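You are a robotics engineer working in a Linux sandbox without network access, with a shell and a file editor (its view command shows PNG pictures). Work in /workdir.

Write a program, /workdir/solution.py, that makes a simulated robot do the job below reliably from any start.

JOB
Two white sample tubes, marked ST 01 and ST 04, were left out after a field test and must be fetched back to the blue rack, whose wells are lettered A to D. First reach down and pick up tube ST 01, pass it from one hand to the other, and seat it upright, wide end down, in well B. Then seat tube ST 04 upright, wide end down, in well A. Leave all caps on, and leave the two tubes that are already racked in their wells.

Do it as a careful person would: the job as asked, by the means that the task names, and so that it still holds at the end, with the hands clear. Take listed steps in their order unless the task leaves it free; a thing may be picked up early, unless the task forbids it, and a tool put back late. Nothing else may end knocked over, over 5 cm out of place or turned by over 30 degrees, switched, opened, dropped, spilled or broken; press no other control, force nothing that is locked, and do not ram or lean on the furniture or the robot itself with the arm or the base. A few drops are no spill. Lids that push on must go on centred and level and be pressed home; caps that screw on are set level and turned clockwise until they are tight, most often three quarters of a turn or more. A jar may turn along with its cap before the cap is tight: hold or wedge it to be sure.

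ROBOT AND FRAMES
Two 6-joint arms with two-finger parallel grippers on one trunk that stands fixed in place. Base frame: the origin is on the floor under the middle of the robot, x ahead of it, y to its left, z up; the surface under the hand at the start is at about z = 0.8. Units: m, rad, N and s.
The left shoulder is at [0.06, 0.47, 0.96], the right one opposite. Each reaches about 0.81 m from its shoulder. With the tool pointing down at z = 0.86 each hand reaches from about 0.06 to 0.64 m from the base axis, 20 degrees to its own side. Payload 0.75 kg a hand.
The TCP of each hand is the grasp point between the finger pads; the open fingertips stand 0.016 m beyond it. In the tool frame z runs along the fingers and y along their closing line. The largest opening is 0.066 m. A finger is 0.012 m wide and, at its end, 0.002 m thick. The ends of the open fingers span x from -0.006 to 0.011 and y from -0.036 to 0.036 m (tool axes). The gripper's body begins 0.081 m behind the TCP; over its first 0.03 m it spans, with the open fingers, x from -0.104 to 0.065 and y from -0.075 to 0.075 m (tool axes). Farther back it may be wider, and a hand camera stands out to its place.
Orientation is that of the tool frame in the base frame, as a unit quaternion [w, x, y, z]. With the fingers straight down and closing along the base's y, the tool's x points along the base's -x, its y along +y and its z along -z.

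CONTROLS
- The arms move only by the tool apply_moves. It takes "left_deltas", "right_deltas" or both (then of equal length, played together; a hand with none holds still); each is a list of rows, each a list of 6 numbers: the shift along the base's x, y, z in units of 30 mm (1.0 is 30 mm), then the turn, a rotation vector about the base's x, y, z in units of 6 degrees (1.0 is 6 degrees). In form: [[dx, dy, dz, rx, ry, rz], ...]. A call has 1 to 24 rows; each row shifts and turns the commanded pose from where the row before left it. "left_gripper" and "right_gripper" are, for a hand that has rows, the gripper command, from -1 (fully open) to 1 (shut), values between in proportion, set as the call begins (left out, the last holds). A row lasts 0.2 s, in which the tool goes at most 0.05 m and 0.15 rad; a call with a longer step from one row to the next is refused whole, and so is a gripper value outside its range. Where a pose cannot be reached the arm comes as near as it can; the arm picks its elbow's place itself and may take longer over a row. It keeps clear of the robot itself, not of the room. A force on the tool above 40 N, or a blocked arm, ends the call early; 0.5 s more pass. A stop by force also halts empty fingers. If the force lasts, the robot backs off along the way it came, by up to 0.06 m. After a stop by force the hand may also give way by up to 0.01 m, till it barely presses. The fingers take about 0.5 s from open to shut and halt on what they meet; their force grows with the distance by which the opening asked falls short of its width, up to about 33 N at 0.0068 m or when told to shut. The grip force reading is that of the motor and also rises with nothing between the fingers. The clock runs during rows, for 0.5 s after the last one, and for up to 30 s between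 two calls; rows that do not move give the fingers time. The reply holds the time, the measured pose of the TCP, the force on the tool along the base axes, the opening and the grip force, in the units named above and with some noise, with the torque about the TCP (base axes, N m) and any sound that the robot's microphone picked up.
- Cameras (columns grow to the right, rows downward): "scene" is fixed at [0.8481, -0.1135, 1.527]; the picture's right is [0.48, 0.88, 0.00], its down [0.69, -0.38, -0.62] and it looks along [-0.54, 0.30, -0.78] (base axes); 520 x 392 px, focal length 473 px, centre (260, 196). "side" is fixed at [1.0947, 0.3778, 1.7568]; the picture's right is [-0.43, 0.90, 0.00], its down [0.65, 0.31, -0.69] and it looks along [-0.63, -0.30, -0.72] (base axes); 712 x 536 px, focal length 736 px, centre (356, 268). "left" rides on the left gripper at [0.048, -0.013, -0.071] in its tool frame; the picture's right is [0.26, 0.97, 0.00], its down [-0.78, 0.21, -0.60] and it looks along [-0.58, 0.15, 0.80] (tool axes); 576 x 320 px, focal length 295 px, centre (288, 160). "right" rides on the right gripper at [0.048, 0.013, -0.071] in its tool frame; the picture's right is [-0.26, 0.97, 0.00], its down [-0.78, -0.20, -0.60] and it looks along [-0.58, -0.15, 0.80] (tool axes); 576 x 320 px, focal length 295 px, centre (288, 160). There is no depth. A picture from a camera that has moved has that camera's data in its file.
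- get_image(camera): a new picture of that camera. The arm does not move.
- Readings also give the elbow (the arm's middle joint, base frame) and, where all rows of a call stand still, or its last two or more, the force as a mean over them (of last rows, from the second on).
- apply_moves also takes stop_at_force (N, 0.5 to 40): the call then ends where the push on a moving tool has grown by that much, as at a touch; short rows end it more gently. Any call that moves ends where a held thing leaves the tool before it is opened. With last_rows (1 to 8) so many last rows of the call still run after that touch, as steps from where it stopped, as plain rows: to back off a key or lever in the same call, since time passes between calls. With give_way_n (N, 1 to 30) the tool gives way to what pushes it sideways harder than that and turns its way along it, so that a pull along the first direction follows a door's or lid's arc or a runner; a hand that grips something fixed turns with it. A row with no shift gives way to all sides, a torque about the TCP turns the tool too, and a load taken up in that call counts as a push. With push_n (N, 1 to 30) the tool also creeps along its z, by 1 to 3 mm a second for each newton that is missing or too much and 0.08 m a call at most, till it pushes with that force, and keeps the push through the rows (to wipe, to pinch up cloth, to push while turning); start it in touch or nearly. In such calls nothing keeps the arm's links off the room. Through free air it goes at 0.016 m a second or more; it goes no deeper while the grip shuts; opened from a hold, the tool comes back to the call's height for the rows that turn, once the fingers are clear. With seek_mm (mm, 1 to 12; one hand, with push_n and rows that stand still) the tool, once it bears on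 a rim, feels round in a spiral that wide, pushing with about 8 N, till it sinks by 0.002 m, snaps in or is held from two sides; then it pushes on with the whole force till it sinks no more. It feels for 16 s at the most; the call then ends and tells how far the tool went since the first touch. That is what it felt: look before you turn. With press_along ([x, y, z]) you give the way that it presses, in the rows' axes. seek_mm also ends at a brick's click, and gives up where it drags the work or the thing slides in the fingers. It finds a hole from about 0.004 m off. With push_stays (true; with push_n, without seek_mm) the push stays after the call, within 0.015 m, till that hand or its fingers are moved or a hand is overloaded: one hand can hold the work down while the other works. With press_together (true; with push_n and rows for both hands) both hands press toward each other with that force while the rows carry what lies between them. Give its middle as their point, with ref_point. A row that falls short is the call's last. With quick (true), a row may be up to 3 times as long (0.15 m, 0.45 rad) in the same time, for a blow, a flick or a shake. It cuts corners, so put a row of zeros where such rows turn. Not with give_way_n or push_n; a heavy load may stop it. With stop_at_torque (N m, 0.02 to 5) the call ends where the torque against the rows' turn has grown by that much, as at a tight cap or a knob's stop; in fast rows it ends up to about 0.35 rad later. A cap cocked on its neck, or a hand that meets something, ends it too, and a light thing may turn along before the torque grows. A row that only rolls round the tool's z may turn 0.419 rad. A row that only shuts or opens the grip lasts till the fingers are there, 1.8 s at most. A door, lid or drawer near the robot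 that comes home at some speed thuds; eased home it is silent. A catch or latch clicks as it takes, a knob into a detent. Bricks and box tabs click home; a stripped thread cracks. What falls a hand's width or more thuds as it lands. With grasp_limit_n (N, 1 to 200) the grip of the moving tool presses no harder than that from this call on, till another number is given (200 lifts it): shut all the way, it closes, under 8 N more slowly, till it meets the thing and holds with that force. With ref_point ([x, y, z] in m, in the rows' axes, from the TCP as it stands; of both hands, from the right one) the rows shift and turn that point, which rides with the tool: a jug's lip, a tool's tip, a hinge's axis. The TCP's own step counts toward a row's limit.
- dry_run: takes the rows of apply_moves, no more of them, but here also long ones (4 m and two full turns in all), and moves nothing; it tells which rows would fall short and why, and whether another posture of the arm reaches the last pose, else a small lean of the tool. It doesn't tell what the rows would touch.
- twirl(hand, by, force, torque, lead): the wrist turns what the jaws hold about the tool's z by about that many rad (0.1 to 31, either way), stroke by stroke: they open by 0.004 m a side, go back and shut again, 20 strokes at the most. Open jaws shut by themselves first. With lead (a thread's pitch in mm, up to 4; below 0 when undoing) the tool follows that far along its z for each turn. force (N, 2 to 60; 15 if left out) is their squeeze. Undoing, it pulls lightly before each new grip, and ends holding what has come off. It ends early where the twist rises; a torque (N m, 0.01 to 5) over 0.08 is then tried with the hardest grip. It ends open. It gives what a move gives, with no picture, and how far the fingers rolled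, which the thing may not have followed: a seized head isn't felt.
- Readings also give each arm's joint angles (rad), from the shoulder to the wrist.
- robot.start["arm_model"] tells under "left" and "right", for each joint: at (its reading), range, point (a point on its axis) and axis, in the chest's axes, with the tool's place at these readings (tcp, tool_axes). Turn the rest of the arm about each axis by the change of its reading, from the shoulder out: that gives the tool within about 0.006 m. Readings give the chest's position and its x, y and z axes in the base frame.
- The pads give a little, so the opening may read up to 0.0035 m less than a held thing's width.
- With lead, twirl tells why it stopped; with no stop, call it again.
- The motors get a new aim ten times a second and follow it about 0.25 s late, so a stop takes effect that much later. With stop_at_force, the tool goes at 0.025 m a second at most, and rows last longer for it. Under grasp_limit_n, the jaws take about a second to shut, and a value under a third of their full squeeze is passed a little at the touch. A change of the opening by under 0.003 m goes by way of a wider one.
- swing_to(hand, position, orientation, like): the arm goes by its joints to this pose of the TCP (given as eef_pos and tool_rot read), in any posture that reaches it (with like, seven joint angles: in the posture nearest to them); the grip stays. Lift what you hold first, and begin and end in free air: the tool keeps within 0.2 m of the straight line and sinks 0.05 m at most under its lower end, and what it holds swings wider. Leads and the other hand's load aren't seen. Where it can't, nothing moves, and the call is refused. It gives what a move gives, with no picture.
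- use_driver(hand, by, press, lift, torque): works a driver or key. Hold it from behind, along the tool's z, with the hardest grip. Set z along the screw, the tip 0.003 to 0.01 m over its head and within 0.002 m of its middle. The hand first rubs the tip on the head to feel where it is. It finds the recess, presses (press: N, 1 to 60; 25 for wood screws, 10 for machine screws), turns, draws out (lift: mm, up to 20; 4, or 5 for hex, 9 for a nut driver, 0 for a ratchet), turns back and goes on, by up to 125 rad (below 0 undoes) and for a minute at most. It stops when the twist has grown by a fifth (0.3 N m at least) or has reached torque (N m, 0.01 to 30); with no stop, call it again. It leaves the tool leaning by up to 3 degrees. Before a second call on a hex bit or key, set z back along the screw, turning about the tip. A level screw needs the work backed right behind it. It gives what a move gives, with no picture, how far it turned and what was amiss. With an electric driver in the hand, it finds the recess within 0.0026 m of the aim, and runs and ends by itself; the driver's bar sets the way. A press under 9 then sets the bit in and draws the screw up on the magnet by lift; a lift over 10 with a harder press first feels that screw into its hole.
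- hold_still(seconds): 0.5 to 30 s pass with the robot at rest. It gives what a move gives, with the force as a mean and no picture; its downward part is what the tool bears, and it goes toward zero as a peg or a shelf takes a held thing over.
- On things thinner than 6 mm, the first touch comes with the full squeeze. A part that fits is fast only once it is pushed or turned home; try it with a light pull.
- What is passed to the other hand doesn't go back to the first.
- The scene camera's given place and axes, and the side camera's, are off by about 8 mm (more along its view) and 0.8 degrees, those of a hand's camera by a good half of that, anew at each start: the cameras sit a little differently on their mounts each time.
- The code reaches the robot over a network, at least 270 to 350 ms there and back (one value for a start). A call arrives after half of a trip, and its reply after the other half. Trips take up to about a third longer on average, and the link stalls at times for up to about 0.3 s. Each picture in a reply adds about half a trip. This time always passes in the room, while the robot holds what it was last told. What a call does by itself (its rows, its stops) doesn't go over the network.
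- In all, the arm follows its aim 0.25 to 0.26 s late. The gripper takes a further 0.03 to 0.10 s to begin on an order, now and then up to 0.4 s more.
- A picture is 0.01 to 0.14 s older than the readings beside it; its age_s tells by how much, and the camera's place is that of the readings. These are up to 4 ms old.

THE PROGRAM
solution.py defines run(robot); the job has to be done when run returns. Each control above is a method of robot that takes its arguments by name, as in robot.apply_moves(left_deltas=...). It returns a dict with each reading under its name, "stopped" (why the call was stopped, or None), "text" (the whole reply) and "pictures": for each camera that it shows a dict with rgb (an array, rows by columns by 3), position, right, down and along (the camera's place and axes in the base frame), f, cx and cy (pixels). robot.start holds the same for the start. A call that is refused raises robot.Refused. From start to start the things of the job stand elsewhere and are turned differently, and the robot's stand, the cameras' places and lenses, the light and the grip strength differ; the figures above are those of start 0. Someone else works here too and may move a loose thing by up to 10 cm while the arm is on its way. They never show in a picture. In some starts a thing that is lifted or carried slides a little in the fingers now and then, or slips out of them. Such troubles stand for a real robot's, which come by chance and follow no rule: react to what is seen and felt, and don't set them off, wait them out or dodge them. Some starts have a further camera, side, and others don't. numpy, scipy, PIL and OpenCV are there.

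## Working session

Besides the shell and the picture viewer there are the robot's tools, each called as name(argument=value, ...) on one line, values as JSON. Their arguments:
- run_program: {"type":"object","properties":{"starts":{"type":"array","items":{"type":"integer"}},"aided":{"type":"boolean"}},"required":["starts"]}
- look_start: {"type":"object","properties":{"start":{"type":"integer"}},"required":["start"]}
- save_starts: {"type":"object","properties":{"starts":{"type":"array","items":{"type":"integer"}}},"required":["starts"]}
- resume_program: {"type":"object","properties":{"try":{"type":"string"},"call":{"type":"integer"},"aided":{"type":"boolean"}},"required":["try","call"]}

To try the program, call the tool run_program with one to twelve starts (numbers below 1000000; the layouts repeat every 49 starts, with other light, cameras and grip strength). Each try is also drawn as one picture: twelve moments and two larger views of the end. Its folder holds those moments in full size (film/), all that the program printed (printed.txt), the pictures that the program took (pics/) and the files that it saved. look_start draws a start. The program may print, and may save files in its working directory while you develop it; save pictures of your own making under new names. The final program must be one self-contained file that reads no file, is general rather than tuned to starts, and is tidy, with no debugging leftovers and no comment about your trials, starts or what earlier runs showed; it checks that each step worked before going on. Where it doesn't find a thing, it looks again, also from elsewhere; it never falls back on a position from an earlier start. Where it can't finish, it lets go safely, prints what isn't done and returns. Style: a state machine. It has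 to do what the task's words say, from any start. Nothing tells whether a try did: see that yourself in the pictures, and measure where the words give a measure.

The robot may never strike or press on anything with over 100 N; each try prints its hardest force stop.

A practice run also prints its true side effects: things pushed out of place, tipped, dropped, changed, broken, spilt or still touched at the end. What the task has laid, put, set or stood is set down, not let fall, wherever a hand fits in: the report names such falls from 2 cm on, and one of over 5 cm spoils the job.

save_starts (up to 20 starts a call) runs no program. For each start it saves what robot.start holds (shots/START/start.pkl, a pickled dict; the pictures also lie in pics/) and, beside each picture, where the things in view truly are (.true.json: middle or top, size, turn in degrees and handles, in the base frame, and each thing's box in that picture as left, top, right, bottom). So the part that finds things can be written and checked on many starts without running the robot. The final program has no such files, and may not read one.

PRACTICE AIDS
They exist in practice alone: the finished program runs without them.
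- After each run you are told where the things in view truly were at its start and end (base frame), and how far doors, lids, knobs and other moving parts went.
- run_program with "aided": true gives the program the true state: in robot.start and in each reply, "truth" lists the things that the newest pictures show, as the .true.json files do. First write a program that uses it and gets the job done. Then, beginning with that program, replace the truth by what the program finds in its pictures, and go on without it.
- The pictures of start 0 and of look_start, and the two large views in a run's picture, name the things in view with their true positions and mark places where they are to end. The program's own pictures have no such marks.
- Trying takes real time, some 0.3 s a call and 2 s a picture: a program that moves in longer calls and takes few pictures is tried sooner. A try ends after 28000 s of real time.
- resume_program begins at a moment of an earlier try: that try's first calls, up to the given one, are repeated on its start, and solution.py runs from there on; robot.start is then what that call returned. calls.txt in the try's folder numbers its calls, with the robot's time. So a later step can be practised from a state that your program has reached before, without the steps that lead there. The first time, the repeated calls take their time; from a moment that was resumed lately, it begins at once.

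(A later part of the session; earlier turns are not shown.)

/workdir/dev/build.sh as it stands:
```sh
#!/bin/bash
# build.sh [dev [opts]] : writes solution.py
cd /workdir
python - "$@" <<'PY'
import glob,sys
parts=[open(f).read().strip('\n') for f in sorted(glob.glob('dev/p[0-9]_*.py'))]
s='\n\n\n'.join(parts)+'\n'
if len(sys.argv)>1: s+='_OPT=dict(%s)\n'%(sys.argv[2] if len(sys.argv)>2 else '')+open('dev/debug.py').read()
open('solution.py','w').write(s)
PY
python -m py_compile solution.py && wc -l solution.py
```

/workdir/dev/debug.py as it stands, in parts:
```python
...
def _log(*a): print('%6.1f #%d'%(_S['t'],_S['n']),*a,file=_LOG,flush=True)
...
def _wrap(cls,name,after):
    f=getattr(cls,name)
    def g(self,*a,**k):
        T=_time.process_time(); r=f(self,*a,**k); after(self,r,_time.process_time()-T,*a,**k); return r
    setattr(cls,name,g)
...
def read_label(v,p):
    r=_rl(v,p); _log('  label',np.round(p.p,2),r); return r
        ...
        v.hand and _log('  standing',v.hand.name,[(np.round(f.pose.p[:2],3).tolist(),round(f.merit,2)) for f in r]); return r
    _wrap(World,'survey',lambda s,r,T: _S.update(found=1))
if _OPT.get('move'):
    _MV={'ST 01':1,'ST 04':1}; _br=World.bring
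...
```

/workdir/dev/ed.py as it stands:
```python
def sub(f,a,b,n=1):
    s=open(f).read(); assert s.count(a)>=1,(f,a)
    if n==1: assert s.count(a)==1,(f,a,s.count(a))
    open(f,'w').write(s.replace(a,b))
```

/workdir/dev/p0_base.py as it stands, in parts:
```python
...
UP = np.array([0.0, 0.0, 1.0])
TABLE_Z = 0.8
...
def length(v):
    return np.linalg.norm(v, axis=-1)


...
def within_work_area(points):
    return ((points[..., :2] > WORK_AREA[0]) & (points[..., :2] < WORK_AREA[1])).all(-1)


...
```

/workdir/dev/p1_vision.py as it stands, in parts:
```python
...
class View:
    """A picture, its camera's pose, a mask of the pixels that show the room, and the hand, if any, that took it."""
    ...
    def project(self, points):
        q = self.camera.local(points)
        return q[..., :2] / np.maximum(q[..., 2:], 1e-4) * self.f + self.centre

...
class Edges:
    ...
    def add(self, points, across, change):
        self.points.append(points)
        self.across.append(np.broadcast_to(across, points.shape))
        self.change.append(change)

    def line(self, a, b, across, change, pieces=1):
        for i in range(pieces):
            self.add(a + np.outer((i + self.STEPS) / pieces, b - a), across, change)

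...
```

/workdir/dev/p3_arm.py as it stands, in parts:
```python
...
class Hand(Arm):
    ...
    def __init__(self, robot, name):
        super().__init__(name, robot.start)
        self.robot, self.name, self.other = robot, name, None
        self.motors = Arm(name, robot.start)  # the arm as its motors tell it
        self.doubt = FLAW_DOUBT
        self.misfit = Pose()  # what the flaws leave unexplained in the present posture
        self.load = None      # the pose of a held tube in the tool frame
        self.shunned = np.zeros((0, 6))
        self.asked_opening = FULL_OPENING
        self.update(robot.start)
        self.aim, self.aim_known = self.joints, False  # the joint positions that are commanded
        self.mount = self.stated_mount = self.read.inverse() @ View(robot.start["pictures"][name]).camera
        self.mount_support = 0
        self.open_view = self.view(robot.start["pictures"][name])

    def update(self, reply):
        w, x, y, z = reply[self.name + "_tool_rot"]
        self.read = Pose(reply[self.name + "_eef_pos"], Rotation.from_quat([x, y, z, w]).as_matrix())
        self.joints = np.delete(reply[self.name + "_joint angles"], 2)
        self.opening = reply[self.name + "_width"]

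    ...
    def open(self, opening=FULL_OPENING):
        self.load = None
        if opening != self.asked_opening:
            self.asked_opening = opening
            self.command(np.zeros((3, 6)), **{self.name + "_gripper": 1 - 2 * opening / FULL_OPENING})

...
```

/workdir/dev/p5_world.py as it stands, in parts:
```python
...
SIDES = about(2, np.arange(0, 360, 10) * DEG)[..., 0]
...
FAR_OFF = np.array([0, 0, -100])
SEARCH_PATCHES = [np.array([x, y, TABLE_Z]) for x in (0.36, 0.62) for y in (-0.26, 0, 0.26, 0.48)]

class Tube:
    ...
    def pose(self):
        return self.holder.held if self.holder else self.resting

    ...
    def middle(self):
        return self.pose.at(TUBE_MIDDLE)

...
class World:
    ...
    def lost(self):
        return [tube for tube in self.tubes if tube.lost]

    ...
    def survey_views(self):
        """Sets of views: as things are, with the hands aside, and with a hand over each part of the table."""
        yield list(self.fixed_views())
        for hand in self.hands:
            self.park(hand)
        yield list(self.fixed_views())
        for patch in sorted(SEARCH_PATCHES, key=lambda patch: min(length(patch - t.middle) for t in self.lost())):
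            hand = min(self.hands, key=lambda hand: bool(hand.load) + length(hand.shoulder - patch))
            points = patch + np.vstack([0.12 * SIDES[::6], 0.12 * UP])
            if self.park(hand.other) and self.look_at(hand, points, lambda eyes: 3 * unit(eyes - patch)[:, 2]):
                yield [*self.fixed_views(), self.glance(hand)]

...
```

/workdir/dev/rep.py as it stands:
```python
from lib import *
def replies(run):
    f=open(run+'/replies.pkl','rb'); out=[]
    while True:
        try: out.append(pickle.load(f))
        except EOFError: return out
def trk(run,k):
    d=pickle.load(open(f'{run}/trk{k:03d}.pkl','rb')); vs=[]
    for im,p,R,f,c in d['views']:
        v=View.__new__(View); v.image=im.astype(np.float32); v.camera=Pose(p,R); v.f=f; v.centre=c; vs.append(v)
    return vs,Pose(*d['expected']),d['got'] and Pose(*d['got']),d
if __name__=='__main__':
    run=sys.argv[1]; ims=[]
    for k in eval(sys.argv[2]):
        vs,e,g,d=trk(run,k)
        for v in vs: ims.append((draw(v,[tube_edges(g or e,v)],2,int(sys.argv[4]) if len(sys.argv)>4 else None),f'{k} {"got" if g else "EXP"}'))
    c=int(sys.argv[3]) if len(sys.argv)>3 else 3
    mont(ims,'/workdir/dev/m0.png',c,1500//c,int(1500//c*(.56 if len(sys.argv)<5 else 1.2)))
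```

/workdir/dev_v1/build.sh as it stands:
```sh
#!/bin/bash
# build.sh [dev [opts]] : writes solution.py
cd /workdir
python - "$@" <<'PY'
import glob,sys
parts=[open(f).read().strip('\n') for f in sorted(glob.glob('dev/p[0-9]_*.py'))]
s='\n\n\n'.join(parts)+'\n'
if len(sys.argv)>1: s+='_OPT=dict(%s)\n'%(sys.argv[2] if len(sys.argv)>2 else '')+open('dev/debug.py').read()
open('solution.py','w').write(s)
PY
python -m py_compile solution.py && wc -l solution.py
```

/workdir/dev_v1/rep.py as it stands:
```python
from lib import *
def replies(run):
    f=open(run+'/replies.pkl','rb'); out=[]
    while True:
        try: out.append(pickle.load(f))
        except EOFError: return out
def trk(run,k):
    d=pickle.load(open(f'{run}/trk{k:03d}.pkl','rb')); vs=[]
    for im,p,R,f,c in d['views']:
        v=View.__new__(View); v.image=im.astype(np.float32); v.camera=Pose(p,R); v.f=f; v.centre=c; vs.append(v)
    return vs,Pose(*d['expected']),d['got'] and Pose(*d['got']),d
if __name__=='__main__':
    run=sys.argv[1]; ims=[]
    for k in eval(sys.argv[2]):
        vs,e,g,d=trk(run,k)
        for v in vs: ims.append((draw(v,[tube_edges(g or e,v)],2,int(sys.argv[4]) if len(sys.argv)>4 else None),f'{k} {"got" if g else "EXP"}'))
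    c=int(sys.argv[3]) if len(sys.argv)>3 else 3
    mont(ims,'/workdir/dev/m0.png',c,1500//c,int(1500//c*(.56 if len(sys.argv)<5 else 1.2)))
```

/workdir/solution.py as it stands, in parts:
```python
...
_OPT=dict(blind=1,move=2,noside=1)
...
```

```bash
cd /workdir; cat dev/replay.py; cat dev/t24.py | head -60; grep -n "standing\|== \|stock\|SETBACK" runs/020_start2/log.txt | cut -c1-200 | head -40
```

```text
# feeds recorded replies to the present code; stops at call N
import os; os.environ['OMP_NUM_THREADS']='1'
from rep import *
class Stop(BaseException): pass
class Replay:
    class Refused(Exception): pass
    def __init__(s,run,stop): s.R=replies('/workdir/runs/'+run); s.start=s.R[0]; s.n=0; s.stop=stop
    def __getattr__(s,name):
        def call(**kw):
            if s.n>=s.stop: raise Stop
            s.n+=1; nm,k,r=s.R[s.n]
            assert nm==name and k.get('camera')==kw.get('camera'),(s.n,nm,name,k.get('camera'),kw.get('camera'))
            return r
        return call
def upto(run,n):
    r=Replay(run,n); j=Job(r)
    try: j.run()
    except Stop: pass
    return j,r
from fake import *
rng=np.random.default_rng(int(sys.argv[2]))
def moved(w):
    while True:
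        k=rng.integers(3); a=rng.uniform(0,2*np.pi); d=rng.uniform(.05,.1)*np.array([np.cos(a),np.sin(a),0])
        rack=w.rack.shifted(d*(k==2)); ps=[t.resting.shifted(d*(k==i)) for i,t in enumerate(w.tubes)]
        if k==2: rack=rack@Pose(R=about(2,rng.normal()*10*DEG))
        l=[rack.local(p.p) for p in ps]
        if length(ps[0].p-ps[1].p)>.05 and all(abs(q[0]+.004)>.065 or abs(q[1])>.158 for q in l): break
    w.rack=rack
    for t,p in zip(w.tubes,ps): t.resting=p
    return 'mv%d %s %s r%s'%(k,np.round(ps[0].p[:2],2),np.round(ps[1].p[:2],2),np.round(rack.p[:2],2))
def fallen(w):
    while True:
        k=rng.integers(2); p=lying(rng.uniform(.25,.65),rng.uniform(-.2,.35),rng.uniform(-np.pi,np.pi)); s=placed(p,TUBE_SPHERES)
        o=np.vstack([placed(w.rack,RACK_SPHERES),placed(w.tubes[1-k].pose,TUBE_SPHERES)])
        if (cdist(s[:,:3],o[:,:3])-o[:,3]-s[:,3:]).min()>0: break
    w.tubes[k].resting=p; return 'fl%d %s yaw %.0f'%(k,np.round(p.at(.125)[:2],2),np.arctan2(*p.axis[1::-1])/DEG)
for i in range(int(sys.argv[3])):
    n=int(rng.integers(49)); m=sys.argv[1]
    if m=='m': trial(n,moved)
    if m=='l': trial(n,fallen)
    if m=='f': trial(n,fail=['grasp','graspH','in','grasp','in'])
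1:   0.0 #0 == SURVEY None None
20:  19.8 #10   standing left []
29:  33.6 #14   standing right [([0.538, -0.203], np.float64(1.66))]
38:  46.2 #18   standing left []
45:  58.7 #22   standing left []
52:  70.2 #26   standing left [([0.527, 0.127], np.float64(1.78))]
61:  81.2 #30   standing right [([0.531, -0.233], np.float64(1.72))]
68:  92.0 #34   standing left []
73: 100.0 #37   standing left []
74: 100.0 #37 !! SETBACK a tube is not to be seen
75: 100.0 #37 == DRAW_BACK None None
78: 100.0 #37 == SURVEY None None
90: 117.0 #43   standing left [([0.528, -0.171], np.float64(1.54)), ([0.46, 0.047], np.float64(1.63)), ([0.532, -0.245], np.float64(1.37))]
91: 117.0 #43   stock [ 0.53  -0.134  0.8  ] [(None, [0.527, 0.127, 0.8], [0.0, 0.0, 1.0]), (None, [0.46, 0.047, 0.8], [0.0, 0.0, 1.0])] [([0.539, 0.145, 0.895], 0), ([0.466, 0.069, 0.895], 1)]
92: 117.0 #43 == IDENTIFY None None
102: 117.0 #46 == CHOOSE None None
103: 117.0 #46 == REACH left ST 01
114: 140.3 #54 == GRASP left ST 01
116: 140.3 #55 !! SETBACK something is no longer in its place
117: 140.3 #55 == DRAW_BACK left ST 01
120: 144.6 #56 == SURVEY left ST 01
123: 144.6 #57   stock [ 0.53  -0.134  0.8  ] [('ST 01', [0.531, 0.127, 0.8], [0.0, 0.0, 1.0]), ('ST 04', [0.46, 0.047, 0.8], [0.0, 0.0, 1.0])] [([0.539, 0.145, 0.895], 0), ([0.466, 0.069, 0.895], 1)]
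124: 144.6 #57 == CHOOSE left ST 01
125: 144.6 #57 == REACH left ST 01
134: 167.3 #67 == GRASP left ST 01
145: 178.7 #75 == LIFT left ST 01
151: 181.0 #77 == PRESENT left ST 01
163: 194.9 #85 == REACH right ST 01
168: 209.1 #94 == GRASP right ST 01
179: 220.0 #101 == LET_GO right ST 01
184: 226.5 #105 == HOVER right ST 01
196: 245.1 #115 == OBSERVE right ST 01
203: 254.5 #121 == ALIGN right ST 01
226: 268.6 #133 == LOWER right ST 01
245: 278.3 #140 == RELEASE right ST 01
253: 291.2 #147 == CHOOSE right ST 01
257: 303.1 #150 == REACH left ST 04
270: 318.4 #159 == GRASP left ST 04
272: 318.4 #160 !! SETBACK something is no longer in its place
273: 318.4 #160 == DRAW_BACK left ST 04
```

```bash
cd /workdir/dev; ./build.sh; cat rep.py | head -40; cat > t33.py <<'E'
from rep import *
R=replies('/workdir/runs/020_start2')
ims=[]
for n in (10,14,18,22,26,30,34,37,43):
    nm,k,r=R[n]; p=r['pictures'][k['camera']]; v=View(p); im=np.ascontiguousarray(p['rgb'][...,:3]).copy()
    for c in ([0.539, 0.145],[0.466, 0.069]):
        px=v.project(np.array([[*c,.8],[*c,.995]])).astype(int); cv2.line(im,tuple(px[0].tolist()),tuple(px[1].tolist()),(255,0,0),1)
    cv2.putText(im,str(n),(5,20),0,.7,(255,255,0),2); ims.append(im)
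from PIL import Image
Image.fromarray(np.vstack([np.hstack(ims[i:i+3]) for i in (0,3,6)])).save('m0.png')
E
python t33.py
```

```text
1986 solution.py
from lib import *
def replies(run):
    f=open(run+'/replies.pkl','rb'); out=[]
    while True:
        try: out.append(pickle.load(f))
        except EOFError: return out
def trk(run,k):
    d=pickle.load(open(f'{run}/trk{k:03d}.pkl','rb')); vs=[]
    for im,p,R,f,c in d['views']:
        v=View.__new__(View); v.image=im.astype(np.float32); v.camera=Pose(p,R); v.f=f; v.centre=c; vs.append(v)
    return vs,Pose(*d['expected']),d['got'] and Pose(*d['got']),d
if __name__=='__main__':
    run=sys.argv[1]; ims=[]
    for k in eval(sys.argv[2]):
        vs,e,g,d=trk(run,k)
        for v in vs: ims.append((draw(v,[tube_edges(g or e,v)],2,int(sys.argv[4]) if len(sys.argv)>4 else None),f'{k} {"got" if g else "EXP"}'))
    c=int(sys.argv[3]) if len(sys.argv)>3 else 3
    mont(ims,'/workdir/dev/m0.png',c,1500//c,int(1500//c*(.56 if len(sys.argv)<5 else 1.2)))
```

View /workdir/dev/m0.png

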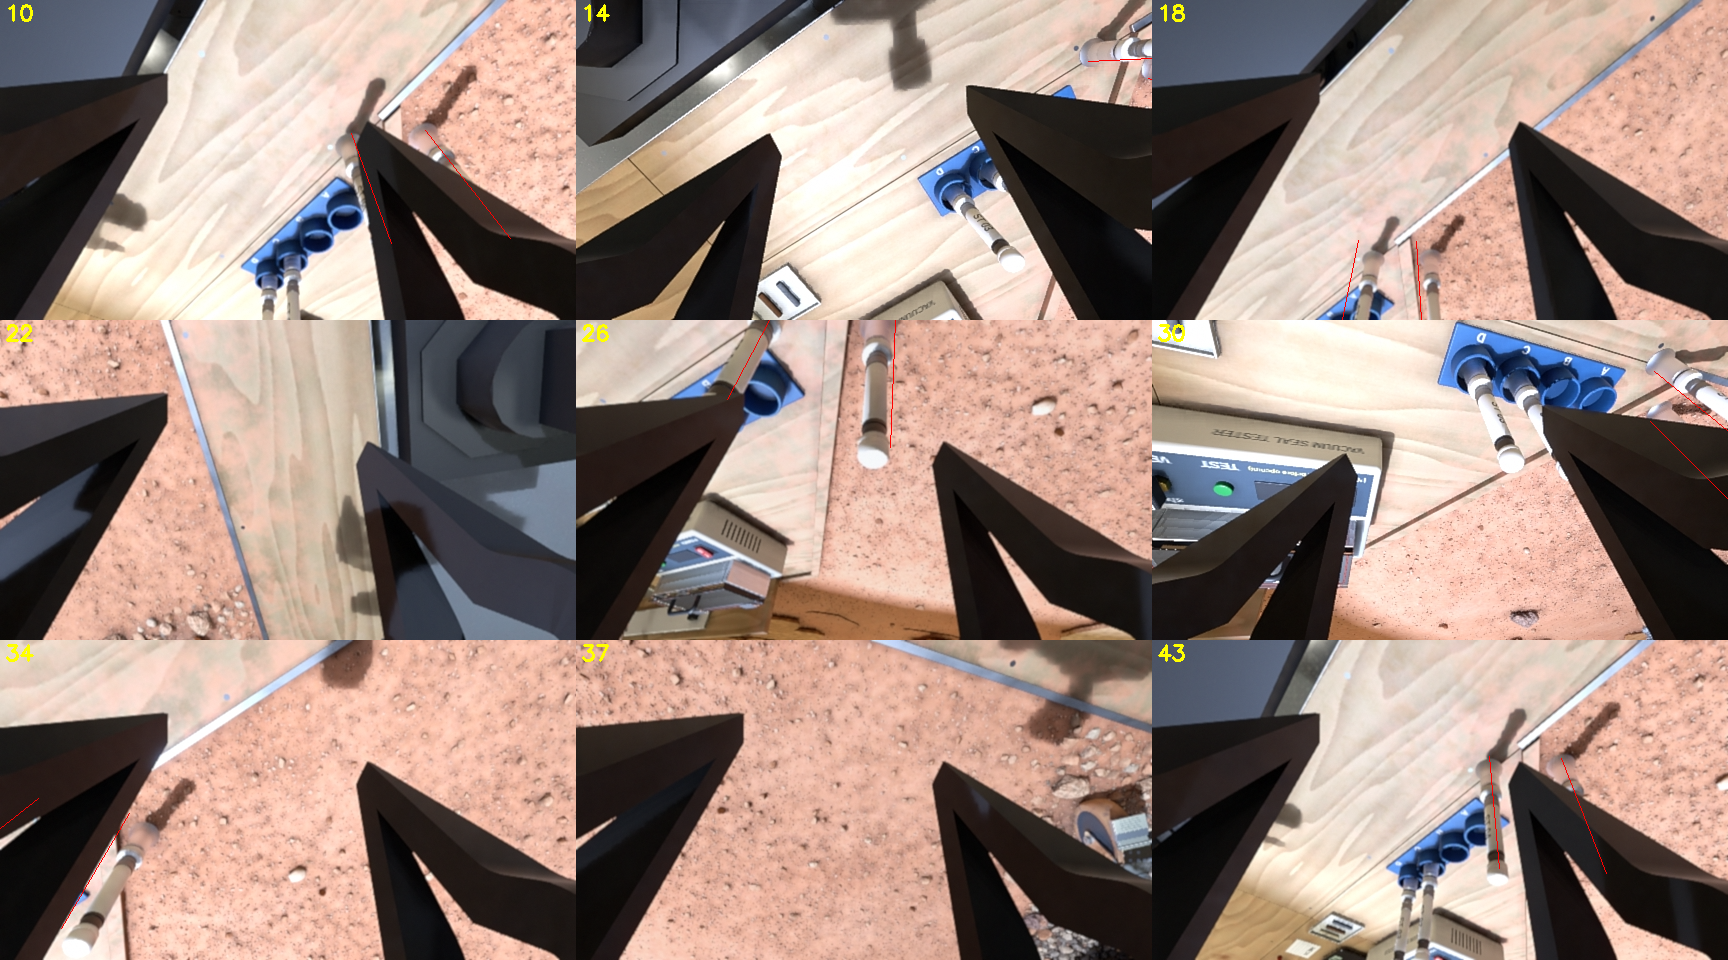

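```bash
cd /workdir/dev; python - <<'E'
from ed import sub
sub('p5_world.py','''        """Sets of views: as things are, with the hands aside, and with a hand over each part of the table."""''','''        """Sets of views: as things are, with the hands aside, and with a hand over each part of the table,
        from where the lost tubes were last seen outward."""''')
sub('p5_world.py','''        for patch in sorted(SEARCH_PATCHES, key=lambda patch: min(length(patch - t.middle) for t in self.lost())):
            hand = min(self.hands, key=lambda hand: bool(hand.load) + length(hand.shoulder - patch))
            points = patch + np.vstack([0.12 * SIDES[::6], 0.12 * UP])
''','''        last_seen = np.array([(*tube.middle[:2], TABLE_Z) for tube in self.lost() or self.tubes])
        patches = np.vstack([last_seen[within_work_area(last_seen)], SEARCH_PATCHES])
        for patch in patches[np.argsort(cdist(patches, last_seen).min(1))]:
            hand = min(self.hands, key=lambda hand: bool(hand.load) + length(hand.shoulder - patch))
            points = patch + np.vstack([0.1 * SIDES[::6], 0.06 * SIDES[3::12] + 0.18 * UP])
''')
sub('p5_world.py','''SEARCH_PATCHES = [np.array([x, y, TABLE_Z]) for x in (0.36, 0.62) for y in (-0.26, 0, 0.26, 0.48)]''','''SEARCH_PATCHES = [(x, y, TABLE_Z) for x in (0.32, 0.48, 0.64) for y in (-0.3, -0.1, 0.1, 0.3, 0.5)]''')
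sub('debug.py','''    _wrap(World,'survey',lambda s,r,T: _S.update(found=1))
''','''    _fal=fallen_tubes
    def fallen_tubes(v):
        r=_fal(v) if v.hand or _S.get('found') or _OPT['blind']>1 else []
        v.hand and _log('  fallen',v.hand.name,[(np.round(f.pose.p,3).tolist(),np.round(f.pose.axis,2).tolist(),round(f.merit,2)) for f in r]); return r
    _wrap(World,'survey',lambda s,r,T: _S.update(found=1))
''')
E
./build.sh; cat t25.py; (python t25.py 1 "[0,3,5,9,17,23456,999999]" 2>&1 | tail -12)
```

```text
1989 solution.py
import os; os.environ['OMP_NUM_THREADS']='1'; os.environ['OPENBLAS_NUM_THREADS']='1'
from lib import *
cv2.setNumThreads(1)
class Still:
    class Refused(Exception): pass
    def __init__(s,n,noside):
        s.start=start(n)
        if noside: s.start['pictures'].pop('side',None)
    def get_image(s,camera): return s.start
if __name__=='__main__':
  noside=int(sys.argv[1]); out=[]
  for n in eval(sys.argv[2]):
    r=Still(n,noside); w=World(r); rack,loose=truth(n); views=list(w.fixed_views()); T=time.time()
    ok=w.find_rack(views)
    if not ok: print(n,'no rack'); continue
    w.tubes=[Tube(),Tube()]
    fits=[fit for view in views for fit in standing_tubes(view.without(w.arm_spheres(view),FAR_OFF))]
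    ok=w.find_tubes(views); off=w.rack.p-rack.p
    errs=[round(1000*min(length(t.pose.p-off-p) for p,_ in loose)) if not t.lost else None for t in w.tubes]
    tp=[p+off for p,_ in loose]+[t.pose.p for t in w.racked]
    fp=[round(f.merit,2) for f in fits if min(length((f.pose.p-p)[:2]) for p in tp)>.035]
    ff=[(round(f.merit,2),np.round(f.pose.at(.125),2).tolist(),round(f.pose.axis[2],2)) for view in views for f in fallen_tubes(w.unblocked(view,FAR_OFF))]
    st=[];mv=[]
    for t in w.resting():
        for v in views:
            vv=w.view_of(v,t)
            if w.stays(v,t) is None: continue
            f=fit_tube([vv],t.middle,t.pose.axis,slack_of(.004,DEG),t.pose); st.append((f.merit,1000*length(f.pose.at(.125)-t.middle),n))
            if t in w.tubes:
                for k in range(3):
                    a=RANDOM.uniform(0,7); d=RANDOM.uniform(.02,.1); p=t.pose.shifted(d*np.array([np.cos(a),np.sin(a),0]))
                    f=fit_tube([vv],p.at(.125),p.axis,slack_of(.004,DEG),p); mv.append((f.merit*(length(f.pose.p-p.p)<.012),d))
    out.append((st,mv))
    if not ok or max(e or 0 for e in errs)>8 or fp or ff or length(off)>.035 or abs(w.rack.R[1,0])>.03: print(n,len(views),'off',np.round(off[:2]*1000),'yaw %.1f'%(np.arcsin(w.rack.R[1,0])/DEG),errs,'fp',fp,'fallen',ff,flush=True)
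  st=np.concatenate([o[0] for o in out]); mv=np.array([m for o in out for m in o[1]])
  print('stay',len(st),np.round(st[np.argsort(st[:,0])[:6]],2).tolist(),np.round(st[np.argsort(-st[:,1])[:6]],1).tolist(),'moved',len(mv),np.round(mv[np.argsort(-mv[:,0])[:8]],2).tolist())
Traceback (most recent call last):
  File "/workdir/dev/t25.py", line 18, in <module>
    ok=w.find_tubes(views); off=w.rack.p-rack.p
TypeError: World.find_tubes() missing 1 required positional argument: 'thoroughly'
```

```bash
cd /workdir/dev; sed -i 's/w.find_tubes(views)/w.find_tubes(views,False)/' t25.py; (python t25.py 1 "[0,3,5,9,17,23456,999999]" 2>&1 | tail -12); python - <<'E'
import json,glob
for s in (0,2,9):
    f=sorted(glob.glob(f'/workdir/shots/{s}/**/*scene*.true.json',recursive=True))[0]
    d=json.load(open(f)); d=d if isinstance(d,list) else d.get('things',d)
    print([(t['name'],t.get('centre') or t.get('top'),t.get('size')) for t in d if 'tube' not in t['name'] and 'well' not in t['name']])
E
grep -n "find_tubes\|read_labels" *.py | grep -v "^p[0-9]"
```

```text
23456 1 off [-44.  -6.] yaw 0.1 [2, 3] fp [] fallen []
stay 27 [[0.91, 3.3, 999999.0], [1.65, 0.9, 17.0], [1.67, 0.23, 999999.0], [1.69, 1.89, 5.0], [1.71, 1.18, 23456.0], [1.75, 1.68, 17.0]] [[0.9, 3.3, 999999.0], [1.9, 2.2, 3.0], [1.9, 2.1, 3.0], [1.9, 2.1, 5.0], [1.7, 1.9, 5.0], [1.8, 1.8, 17.0]] moved 42 [[0.6, 0.06], [0.59, 0.02], [0.58, 0.03], [0.58, 0.06], [0.56, 0.1], [0.56, 0.03], [0.55, 0.02], [0.54, 0.03]]
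[('crust crumb', [0.505, 0.209, 0.804], [0.013, 0.009, 0.007]), ('crust crumb', [0.554, 0.321, 0.804], [0.013, 0.011, 0.007]), ('crust crumb', [0.557, 0.365, 0.804], [0.015, 0.01, 0.008]), ('crust crumb', [0.564, 0.212, 0.803], [0.013, 0.009, 0.007]), ('crust crumb', [0.584, 0.248, 0.804], [0.013, 0.012, 0.008])]
[('crust crumb', [0.505, 0.209, 0.804], [0.013, 0.009, 0.007]), ('crust crumb', [0.519, 0.237, 0.804], [0.013, 0.011, 0.008]), ('crust crumb', [0.584, 0.248, 0.804], [0.013, 0.012, 0.008]), ('crust crumb', [0.554, 0.321, 0.804], [0.013, 0.011, 0.007]), ('crust crumb', [0.677, 0.041, 0.803], [0.011, 0.01, 0.006])]
[('crust crumb', [0.505, 0.209, 0.804], [0.013, 0.009, 0.007]), ('crust crumb', [0.519, 0.237, 0.804], [0.013, 0.011, 0.008]), ('crust crumb', [0.555, 0.197, 0.803], [0.008, 0.008, 0.005]), ('crust crumb', [0.564, 0.212, 0.803], [0.013, 0.009, 0.007]), ('crust crumb', [0.554, 0.321, 0.804], [0.013, 0.011, 0.007])]
t25.py:18:    ok=w.find_tubes(views,False); off=w.rack.p-rack.p
```

```bash
cd /workdir/dev; ./build.sh dev "blind=2,move=2,noside=1"
```

```text
2112 solution.py
```

run_program(starts=[4,9], aided=true)

```text
start 4: the program ran to its end; ended at 397 s after 230 calls; force stops 0; side effects: none; picture: runs/021_start4/film.png
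truly, at the start (base frame, m): sample tube middle [0.524, 0.271, 0.895], turned -168.0 degrees; rack well B top [0.534, -0.082, 0.808], turned -90.0 degrees; sample tube middle [0.292, 0.188, 0.895], turned 36.0 degrees; rack well A top [0.534, -0.016, 0.808], turned -90.0 degrees; tube cap middle [0.292, 0.188, 0.986], turned 36.0 degrees; tube cap middle [0.524, 0.271, 0.986], turned -168.0 degrees; tube cap middle [0.534, -0.148, 0.995], turned -80.0 degrees; tube cap middle [0.534, -0.214, 0.995], turned -105.0 degrees; sample tube middle [0.534, -0.148, 0.903], turned -80.0 degrees; crust crumb middle [0.519, 0.237, 0.804], turned -37.0 degrees; crust crumb middle [0.505, 0.209, 0.804], turned -71.0 degrees; crust crumb middle [0.554, 0.321, 0.804], turned 0.0 degrees; crust crumb middle [0.557, 0.365, 0.804], turned -38.0 degrees; blue tube rack middle [0.53, -0.115, 0.819], turned -90.0 degrees; sample tube middle [0.534, -0.214, 0.903], turned -105.0 degrees; crust crumb middle [0.564, 0.212, 0.803], turned 82.0 degrees
truly, at the end (base frame, m): sample tube middle [0.533, -0.084, 0.903], turned 2.0 degrees; rack well B top [0.534, -0.082, 0.808], turned -90.0 degrees; sample tube middle [0.532, -0.015, 0.903], turned 108.0 degrees; rack well A top [0.534, -0.016, 0.808], turned -90.0 degrees; tube cap middle [0.534, -0.214, 0.995], turned -105.0 degrees; tube cap middle [0.534, -0.148, 0.995], turned -80.0 degrees; sample tube middle [0.534, -0.214, 0.903], turned -105.0 degrees; tube cap middle [0.533, -0.084, 0.995], turned 2.0 degrees; sample tube middle [0.534, -0.148, 0.903], turned -80.0 degrees; crust crumb middle [0.519, 0.237, 0.804], turned -37.0 degrees; grey rock core middle [0.545, -0.551, 0.809], turned -90.0 degrees; crust crumb middle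 [0.505, 0.209, 0.804], turned -71.0 degrees; brown rock core middle [0.545, -0.591, 0.809], turned -90.0 degrees; crust crumb middle [0.584, 0.248, 0.804], turned 28.0 degrees; white core tray middle [0.545, -0.59, 0.806], turned -90.0 degrees; crust crumb middle [0.564, 0.212, 0.803], turned 82.0 degrees
truly, parts that move: tester power switch turns from 0 (shut) to 18 (open) degrees: -0 at the start, -0 to -0 on the way, -0 at the end
Could not read the labels: the hand's camera does not show the tube
Could not read the labels: the hand's camera does not show the tube
Could not grasp the tube: something is no longer in its place
Could not grasp the tube: something is no longer in its place
Could not bring the tube over its well: what is seen does not square with the left arm's readings
Both tubes are seated in their wells.

start 9: the program ran to its end; ended at 321 s after 190 calls; force stops 0; side effects: none; picture: runs/021_start9/film.png
truly, at the start (base frame, m): sample tube middle [0.533, 0.168, 0.895], turned -137.0 degrees; rack well B top [0.534, -0.082, 0.808], turned -90.0 degrees; sample tube middle [0.397, 0.129, 0.895], turned 73.0 degrees; rack well A top [0.534, -0.016, 0.808], turned -90.0 degrees; tube cap middle [0.397, 0.129, 0.986], turned 73.0 degrees; tube cap middle [0.533, 0.168, 0.986], turned -137.0 degrees; tube cap middle [0.534, -0.148, 0.995], turned -80.0 degrees; tube cap middle [0.534, -0.214, 0.995], turned -105.0 degrees; sample tube middle [0.534, -0.148, 0.903], turned -80.0 degrees; crust crumb middle [0.505, 0.209, 0.804], turned -71.0 degrees; sample tube middle [0.534, -0.214, 0.903], turned -105.0 degrees; crust crumb middle [0.519, 0.237, 0.804], turned -37.0 degrees; blue tube rack middle [0.53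, -0.115, 0.819], turned -90.0 degrees; crust crumb middle [0.555, 0.197, 0.803], turned 88.0 degrees; crust crumb middle [0.564, 0.212, 0.803], turned 82.0 degrees; crust crumb middle [0.554, 0.321, 0.804], turned 0.0 degrees
truly, at the end (base frame, m): sample tube middle [0.533, -0.016, 0.903], turned 175.0 degrees; rack well B top [0.534, -0.082, 0.808], turned -90.0 degrees; sample tube middle [0.534, -0.081, 0.903], turned -91.0 degrees; rack well A top [0.534, -0.016, 0.808], turned -90.0 degrees; tube cap middle [0.534, -0.214, 0.995], turned -105.0 degrees; tube cap middle [0.534, -0.148, 0.995], turned -80.0 degrees; sample tube middle [0.534, -0.214, 0.903], turned -105.0 degrees; tube cap middle [0.534, -0.081, 0.995], turned -91.0 degrees; crust crumb middle [0.557, 0.365, 0.804], turned -38.0 degrees; crust crumb middle [0.554, 0.321, 0.804], turned 0.0 degrees; sample tube middle [0.534, -0.148, 0.903], turned -80.0 degrees; crust crumb middle [0.519, 0.237, 0.804], turned -37.0 degrees; crust crumb middle [0.505, 0.209, 0.804], turned -71.0 degrees; grey rock core middle [0.545, -0.551, 0.809], turned -90.0 degrees; brown rock core middle [0.545, -0.591, 0.809], turned -90.0 degrees; crust crumb middle [0.584, 0.248, 0.804], turned 28.0 degrees
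truly, parts that move: tester power switch turns from 0 (shut) to 18 (open) degrees: -0 at the start, -0 to -0 on the way, -0 at the end
Could not hold the tube out to the other hand: something is no longer in its place
Could not grasp the tube: something is no longer in its place
Both tubes are seated in their wells.
```

```bash
cd /workdir; grep -v "rack \|glided\|route\|arrived" runs/021_start9/log.txt | cut -c1-230 | head -70
```

```text
   0.0 #0 == SURVEY None None
   0.0 #1   truth new [([0.533, 0.168, 0.895], 0), ([0.397, 0.129, 0.895], 0), ([0.534, -0.148, 0.903], 0), ([0.534, -0.214, 0.903], 0), ([0.53, -0.115, 0.819], 0)]
   0.0 #1   stays None None [   0.    0. -100.] cam [ 0.85 -0.22  1.46]
   0.0 #1   stays None None [   0.    0. -100.] cam [ 0.85 -0.22  1.46]
   9.0 #7   stays None None [   0.    0. -100.] cam [ 0.85 -0.22  1.46]
   9.0 #7   stays None None [   0.    0. -100.] cam [ 0.85 -0.22  1.46]
  16.6 #10   stays None None [   0.    0. -100.] cam [ 0.85 -0.22  1.46]
  16.6 #10   stays None None [   0.    0. -100.] cam [ 0.23 -0.27  1.25]
  16.6 #10   standing right [([0.405, 0.137], np.float64(1.76)), ([0.546, 0.174], np.float64(1.82))]
  16.6 #10   stays False None [0.546 0.174 0.8  ] cam [ 0.85 -0.22  1.46]
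  16.6 #10   stock [ 0.526 -0.109  0.8  ] [(None, [0.448, 0.087, 0.841], [-0.76, 0.61, 0.22]), (None, [0.546, 0.174, 0.8], [0.0, 0.0, 1.0])] [([0.533, 0.168, 0.895], 0), ([0.397, 0.129, 0.895], 0)]
  16.6 #10 == IDENTIFY None None
  16.6 #11   label [0.45 0.09 0.84] None
  16.6 #11   label [0.53 0.17 0.8 ] None
  16.6 #12   label [0.52 0.17 0.79] ('ST 01', np.float64(1.0))
  16.6 #12   error left [19.8, 2.0, 7.4] [-1.3, 0.5, 1.8] misfit [-7.8, 2.1, 0.0]
  16.6 #13   label [0.54 0.17 0.8 ] None
  16.6 #13   error right [-4.7, 1.5, -12.1] [0.1, -2.0, 0.3] misfit [3.6, 5.7, 9.8]
  16.6 #13 == CHOOSE None None
  28.4 #14 == REACH left ST 01
  32.5 #17   error left [14.0, 3.8, -0.2] [-1.4, -0.2, 2.7] misfit [-0.1, 1.1, -0.0]
  32.5 #17 TEST MOVE [ 0.083  0.044 -0.   ]
  45.4 #24 == GRASP left ST 01
  45.4 #26   error left [51.1, 9.8, -2.5] [-1.3, 2.4, 5.3] misfit [-3.5, 2.5, 7.8]
  49.9 #29   error left [64.6, 2.6, 3.6] [-1.5, 2.8, 5.0] misfit [-7.0, 1.2, 9.3]
  52.5 #31   error left [65.3, 4.2, 3.0] [-2.2, 1.8, 5.0] misfit [-3.2, 0.4, 5.2]
  55.5 #32   closed left 0.0135
  55.5 #32 == LIFT left ST 01
  58.0 #34   truth new [([0.399, 0.134, 0.945], 1)]
  58.0 #34   error left [-11.2, 10.2, 1.0] [-1.9, 1.3, 3.1] misfit [12.8, -17.8, -34.0]
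  58.0 #34   grip left h 155.8 off [3.8, -1.0] pitch 20.3 roll -0.2 0.0135
  58.0 #34 == PRESENT left ST 01
  58.0 #35   stays False ST 04 [0.448 0.087 0.841] cam [ 0.85 -0.22  1.46]
  58.0 #35 !! SETBACK something is no longer in its place
  58.0 #35 == DRAW_BACK right ST 01
  65.7 #36 == SURVEY right ST 01
  65.7 #37   truth new [([0.394, 0.147, 1.125], 8)]
  65.7 #37   stays False ST 04 [0.448 0.087 0.841] cam [ 0.85 -0.22  1.46]
  65.7 #37   stock [ 0.526 -0.109  0.8  ] [('ST 04', [0.524, 0.175, 0.8], [0.0, 0.0, 1.0]), ('ST 01', [0.388, 0.145, 1.051], [-0.01, -0.02, 1.0])] [([0.533, 0.168, 0.895], 0)]
  65.7 #37 == CHOOSE right ST 01
  65.7 #37 == PRESENT right ST 01
  73.3 #41   truth new [([0.4, -0.081, 1.102], 20)]
  76.2 #43   truth new [([0.361, -0.076, 1.029], 10)]
  79.2 #45   truth new [([0.329, -0.031, 0.949], 7)]
  79.2 #45   error left [7.9, -2.0, 16.5] [2.9, 2.8, -1.2] misfit [-0.8, 1.4, 2.6]
  79.2 #45   grip left h 155.8 off [3.8, -1.0] pitch 20.3 roll -0.2 0.0135
  79.2 #45 == REACH right ST 01
  88.2 #50 == GRASP right ST 01
  88.2 #51   error right [2.6, 9.5, 17.8] [-1.4, -0.7, 1.3] misfit [-4.1, -0.1, -1.9]
  91.2 #53   error right [1.5, 7.7, 15.0] [-2.1, 0.0, 1.5] misfit [-0.9, -0.2, -2.5]
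  94.2 #55   error right [1.5, 5.8, 16.0] [-2.0, -0.2, 1.5] misfit [-0.5, -0.4, -2.5]
  97.3 #56   closed right 0.017
  97.3 #56 == LET_GO right ST 01
 102.2 #59   error right [-4.9, 8.2, 9.4] [-2.1, -0.5, 1.4] misfit [4.1, 2.6, -1.7]
 102.2 #59   grip right h 94.2 off [2.7, -0.2] pitch 21.7 roll 0.1 0.017
 102.2 #59 == HOVER right ST 01
 106.0 #61 REFUSED swing_to it found no way there; nothing moved [60.3, 5.1, 0.0, 87.5, -43.4, 43.6, 52.9]
 113.8 #65   truth new [([0.446, -0.053, 1.097], 2)]
 113.8 #65   error right [-5.8, 7.8, 9.4] [-1.4, 0.4, 0.9] misfit [0.8, -1.0, 0.0]
 113.8 #65   grip right h 94.2 off [2.7, -0.2] pitch 21.7 roll 0.1 0.017
 124.8 #70   truth new [([0.49, -0.055, 1.035], 2)]
 127.6 #71 == OBSERVE right ST 01
 134.3 #74   truth new [([0.529, -0.07, 0.969], 2)]
 136.8 #76   error left [-7.3, 5.3, 1.4] [-1.3, 0.5, 2.7] misfit [5.0, -10.2, 4.4]
 136.8 #76 == ALIGN right ST 01
 136.8 #77   error left [-7.7, 5.8, 0.9] [-1.6, 0.6, 2.9] misfit [5.0, -10.0, 4.7]
 136.8 #78   measure foot [-5.5, 8.5, 65.3] c [-5.5, 10.9, 65.3] tilt [0.0, 1.4] TRUE c [-5.0, 11.0, 65.0] tilt 2 ft [0.872, 1.063]
 136.8 #78   error right [-8.1, 10.2, 6.6] [-1.9, -0.0, 0.7] misfit [2.3, -0.5, -0.4]
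 141.3 #80   error left [-7.8, 5.1, 1.3] [-1.4, 0.5, 2.9] misfit [3.8, -9.9, 4.4]
 141.3 #81   truth new [([0.534, -0.079, 0.956], 0)]
```

View /workdir/runs/021_start9/film.png

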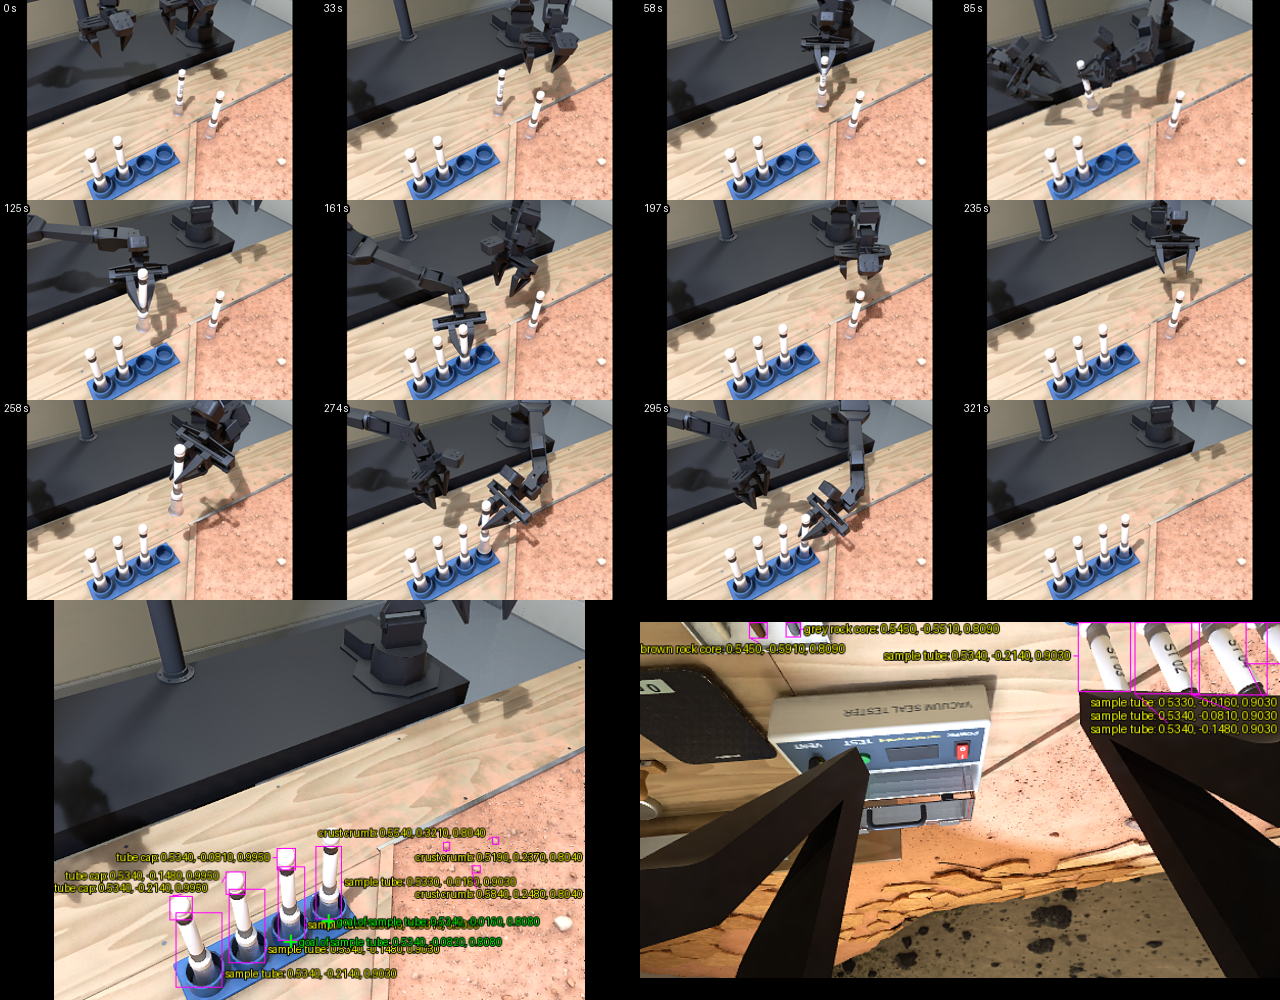

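```bash
cd /workdir/dev; ./build.sh >/dev/null; cat > t34.py <<'E'
import os; os.environ['OMP_NUM_THREADS']='1'
from rep import *
import glob,re,collections
C=collections.Counter(); T=0;N=0; per=collections.defaultdict(set); allk=set()
for f in sorted(glob.glob('/workdir/runs/01[3-9]_*/log.txt')+glob.glob('/workdir/runs/020_start[26]/log.txt')):
    run=os.path.dirname(f); st=nm=None
    for l in open(f):
        m=re.search(r'== (\w+) (\w+) (ST 0\d)?',l)
        if m: st,nm=m.group(1),m.group(3)
        m=re.search(r'track (\d+) (\w+) \(',l)
        if m and nm and st!='IDENTIFY' and os.path.exists(f'{run}/trk{int(m.group(1)):03d}.pkl'):
            vs,e,g,d=trk(run,int(m.group(1)))
            for v,c in zip(vs,m.group(2)):
                if c=='F': continue
                t0=time.process_time(); r=read_label(v,g); T+=time.process_time()-t0; N+=1
                allk.add((run,nm))
                key='none' if r is None else 'blank' if not r[0] else ('ok' if r[0]==nm else 'WRONG')+('1' if r[1]>.9 else '')
                C[st,key]+=1
                if key=='ok1': per[st].add((run,nm))
                if 'WRONG' in key: print(run,m.group(1),st,nm,r)
for k in sorted(C): print(k,C[k])
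print(T/N,len(allk),{k:len(v) for k,v in per.items()},len(set().union(*per.values())))
E
python t34.py
```

```text
('ALIGN', 'blank') 6
('ALIGN', 'none') 199
('ALIGN', 'ok1') 5
('GRASP', 'blank') 115
('GRASP', 'none') 188
('GRASP', 'ok') 20
('GRASP', 'ok1') 18
('LOWER', 'blank') 13
('LOWER', 'none') 111
('LOWER', 'ok') 1
('LOWER', 'ok1') 4
('REACH', 'blank') 59
('REACH', 'none') 1
('REACH', 'ok') 8
('REACH', 'ok1') 17
('RELEASE', 'blank') 41
('RELEASE', 'none') 4
('RELEASE', 'ok') 1
('RELEASE', 'ok1') 18
0.026841800633293084 65 {'GRASP': 13, 'REACH': 15, 'RELEASE': 18, 'ALIGN': 2, 'LOWER': 2} 34
```

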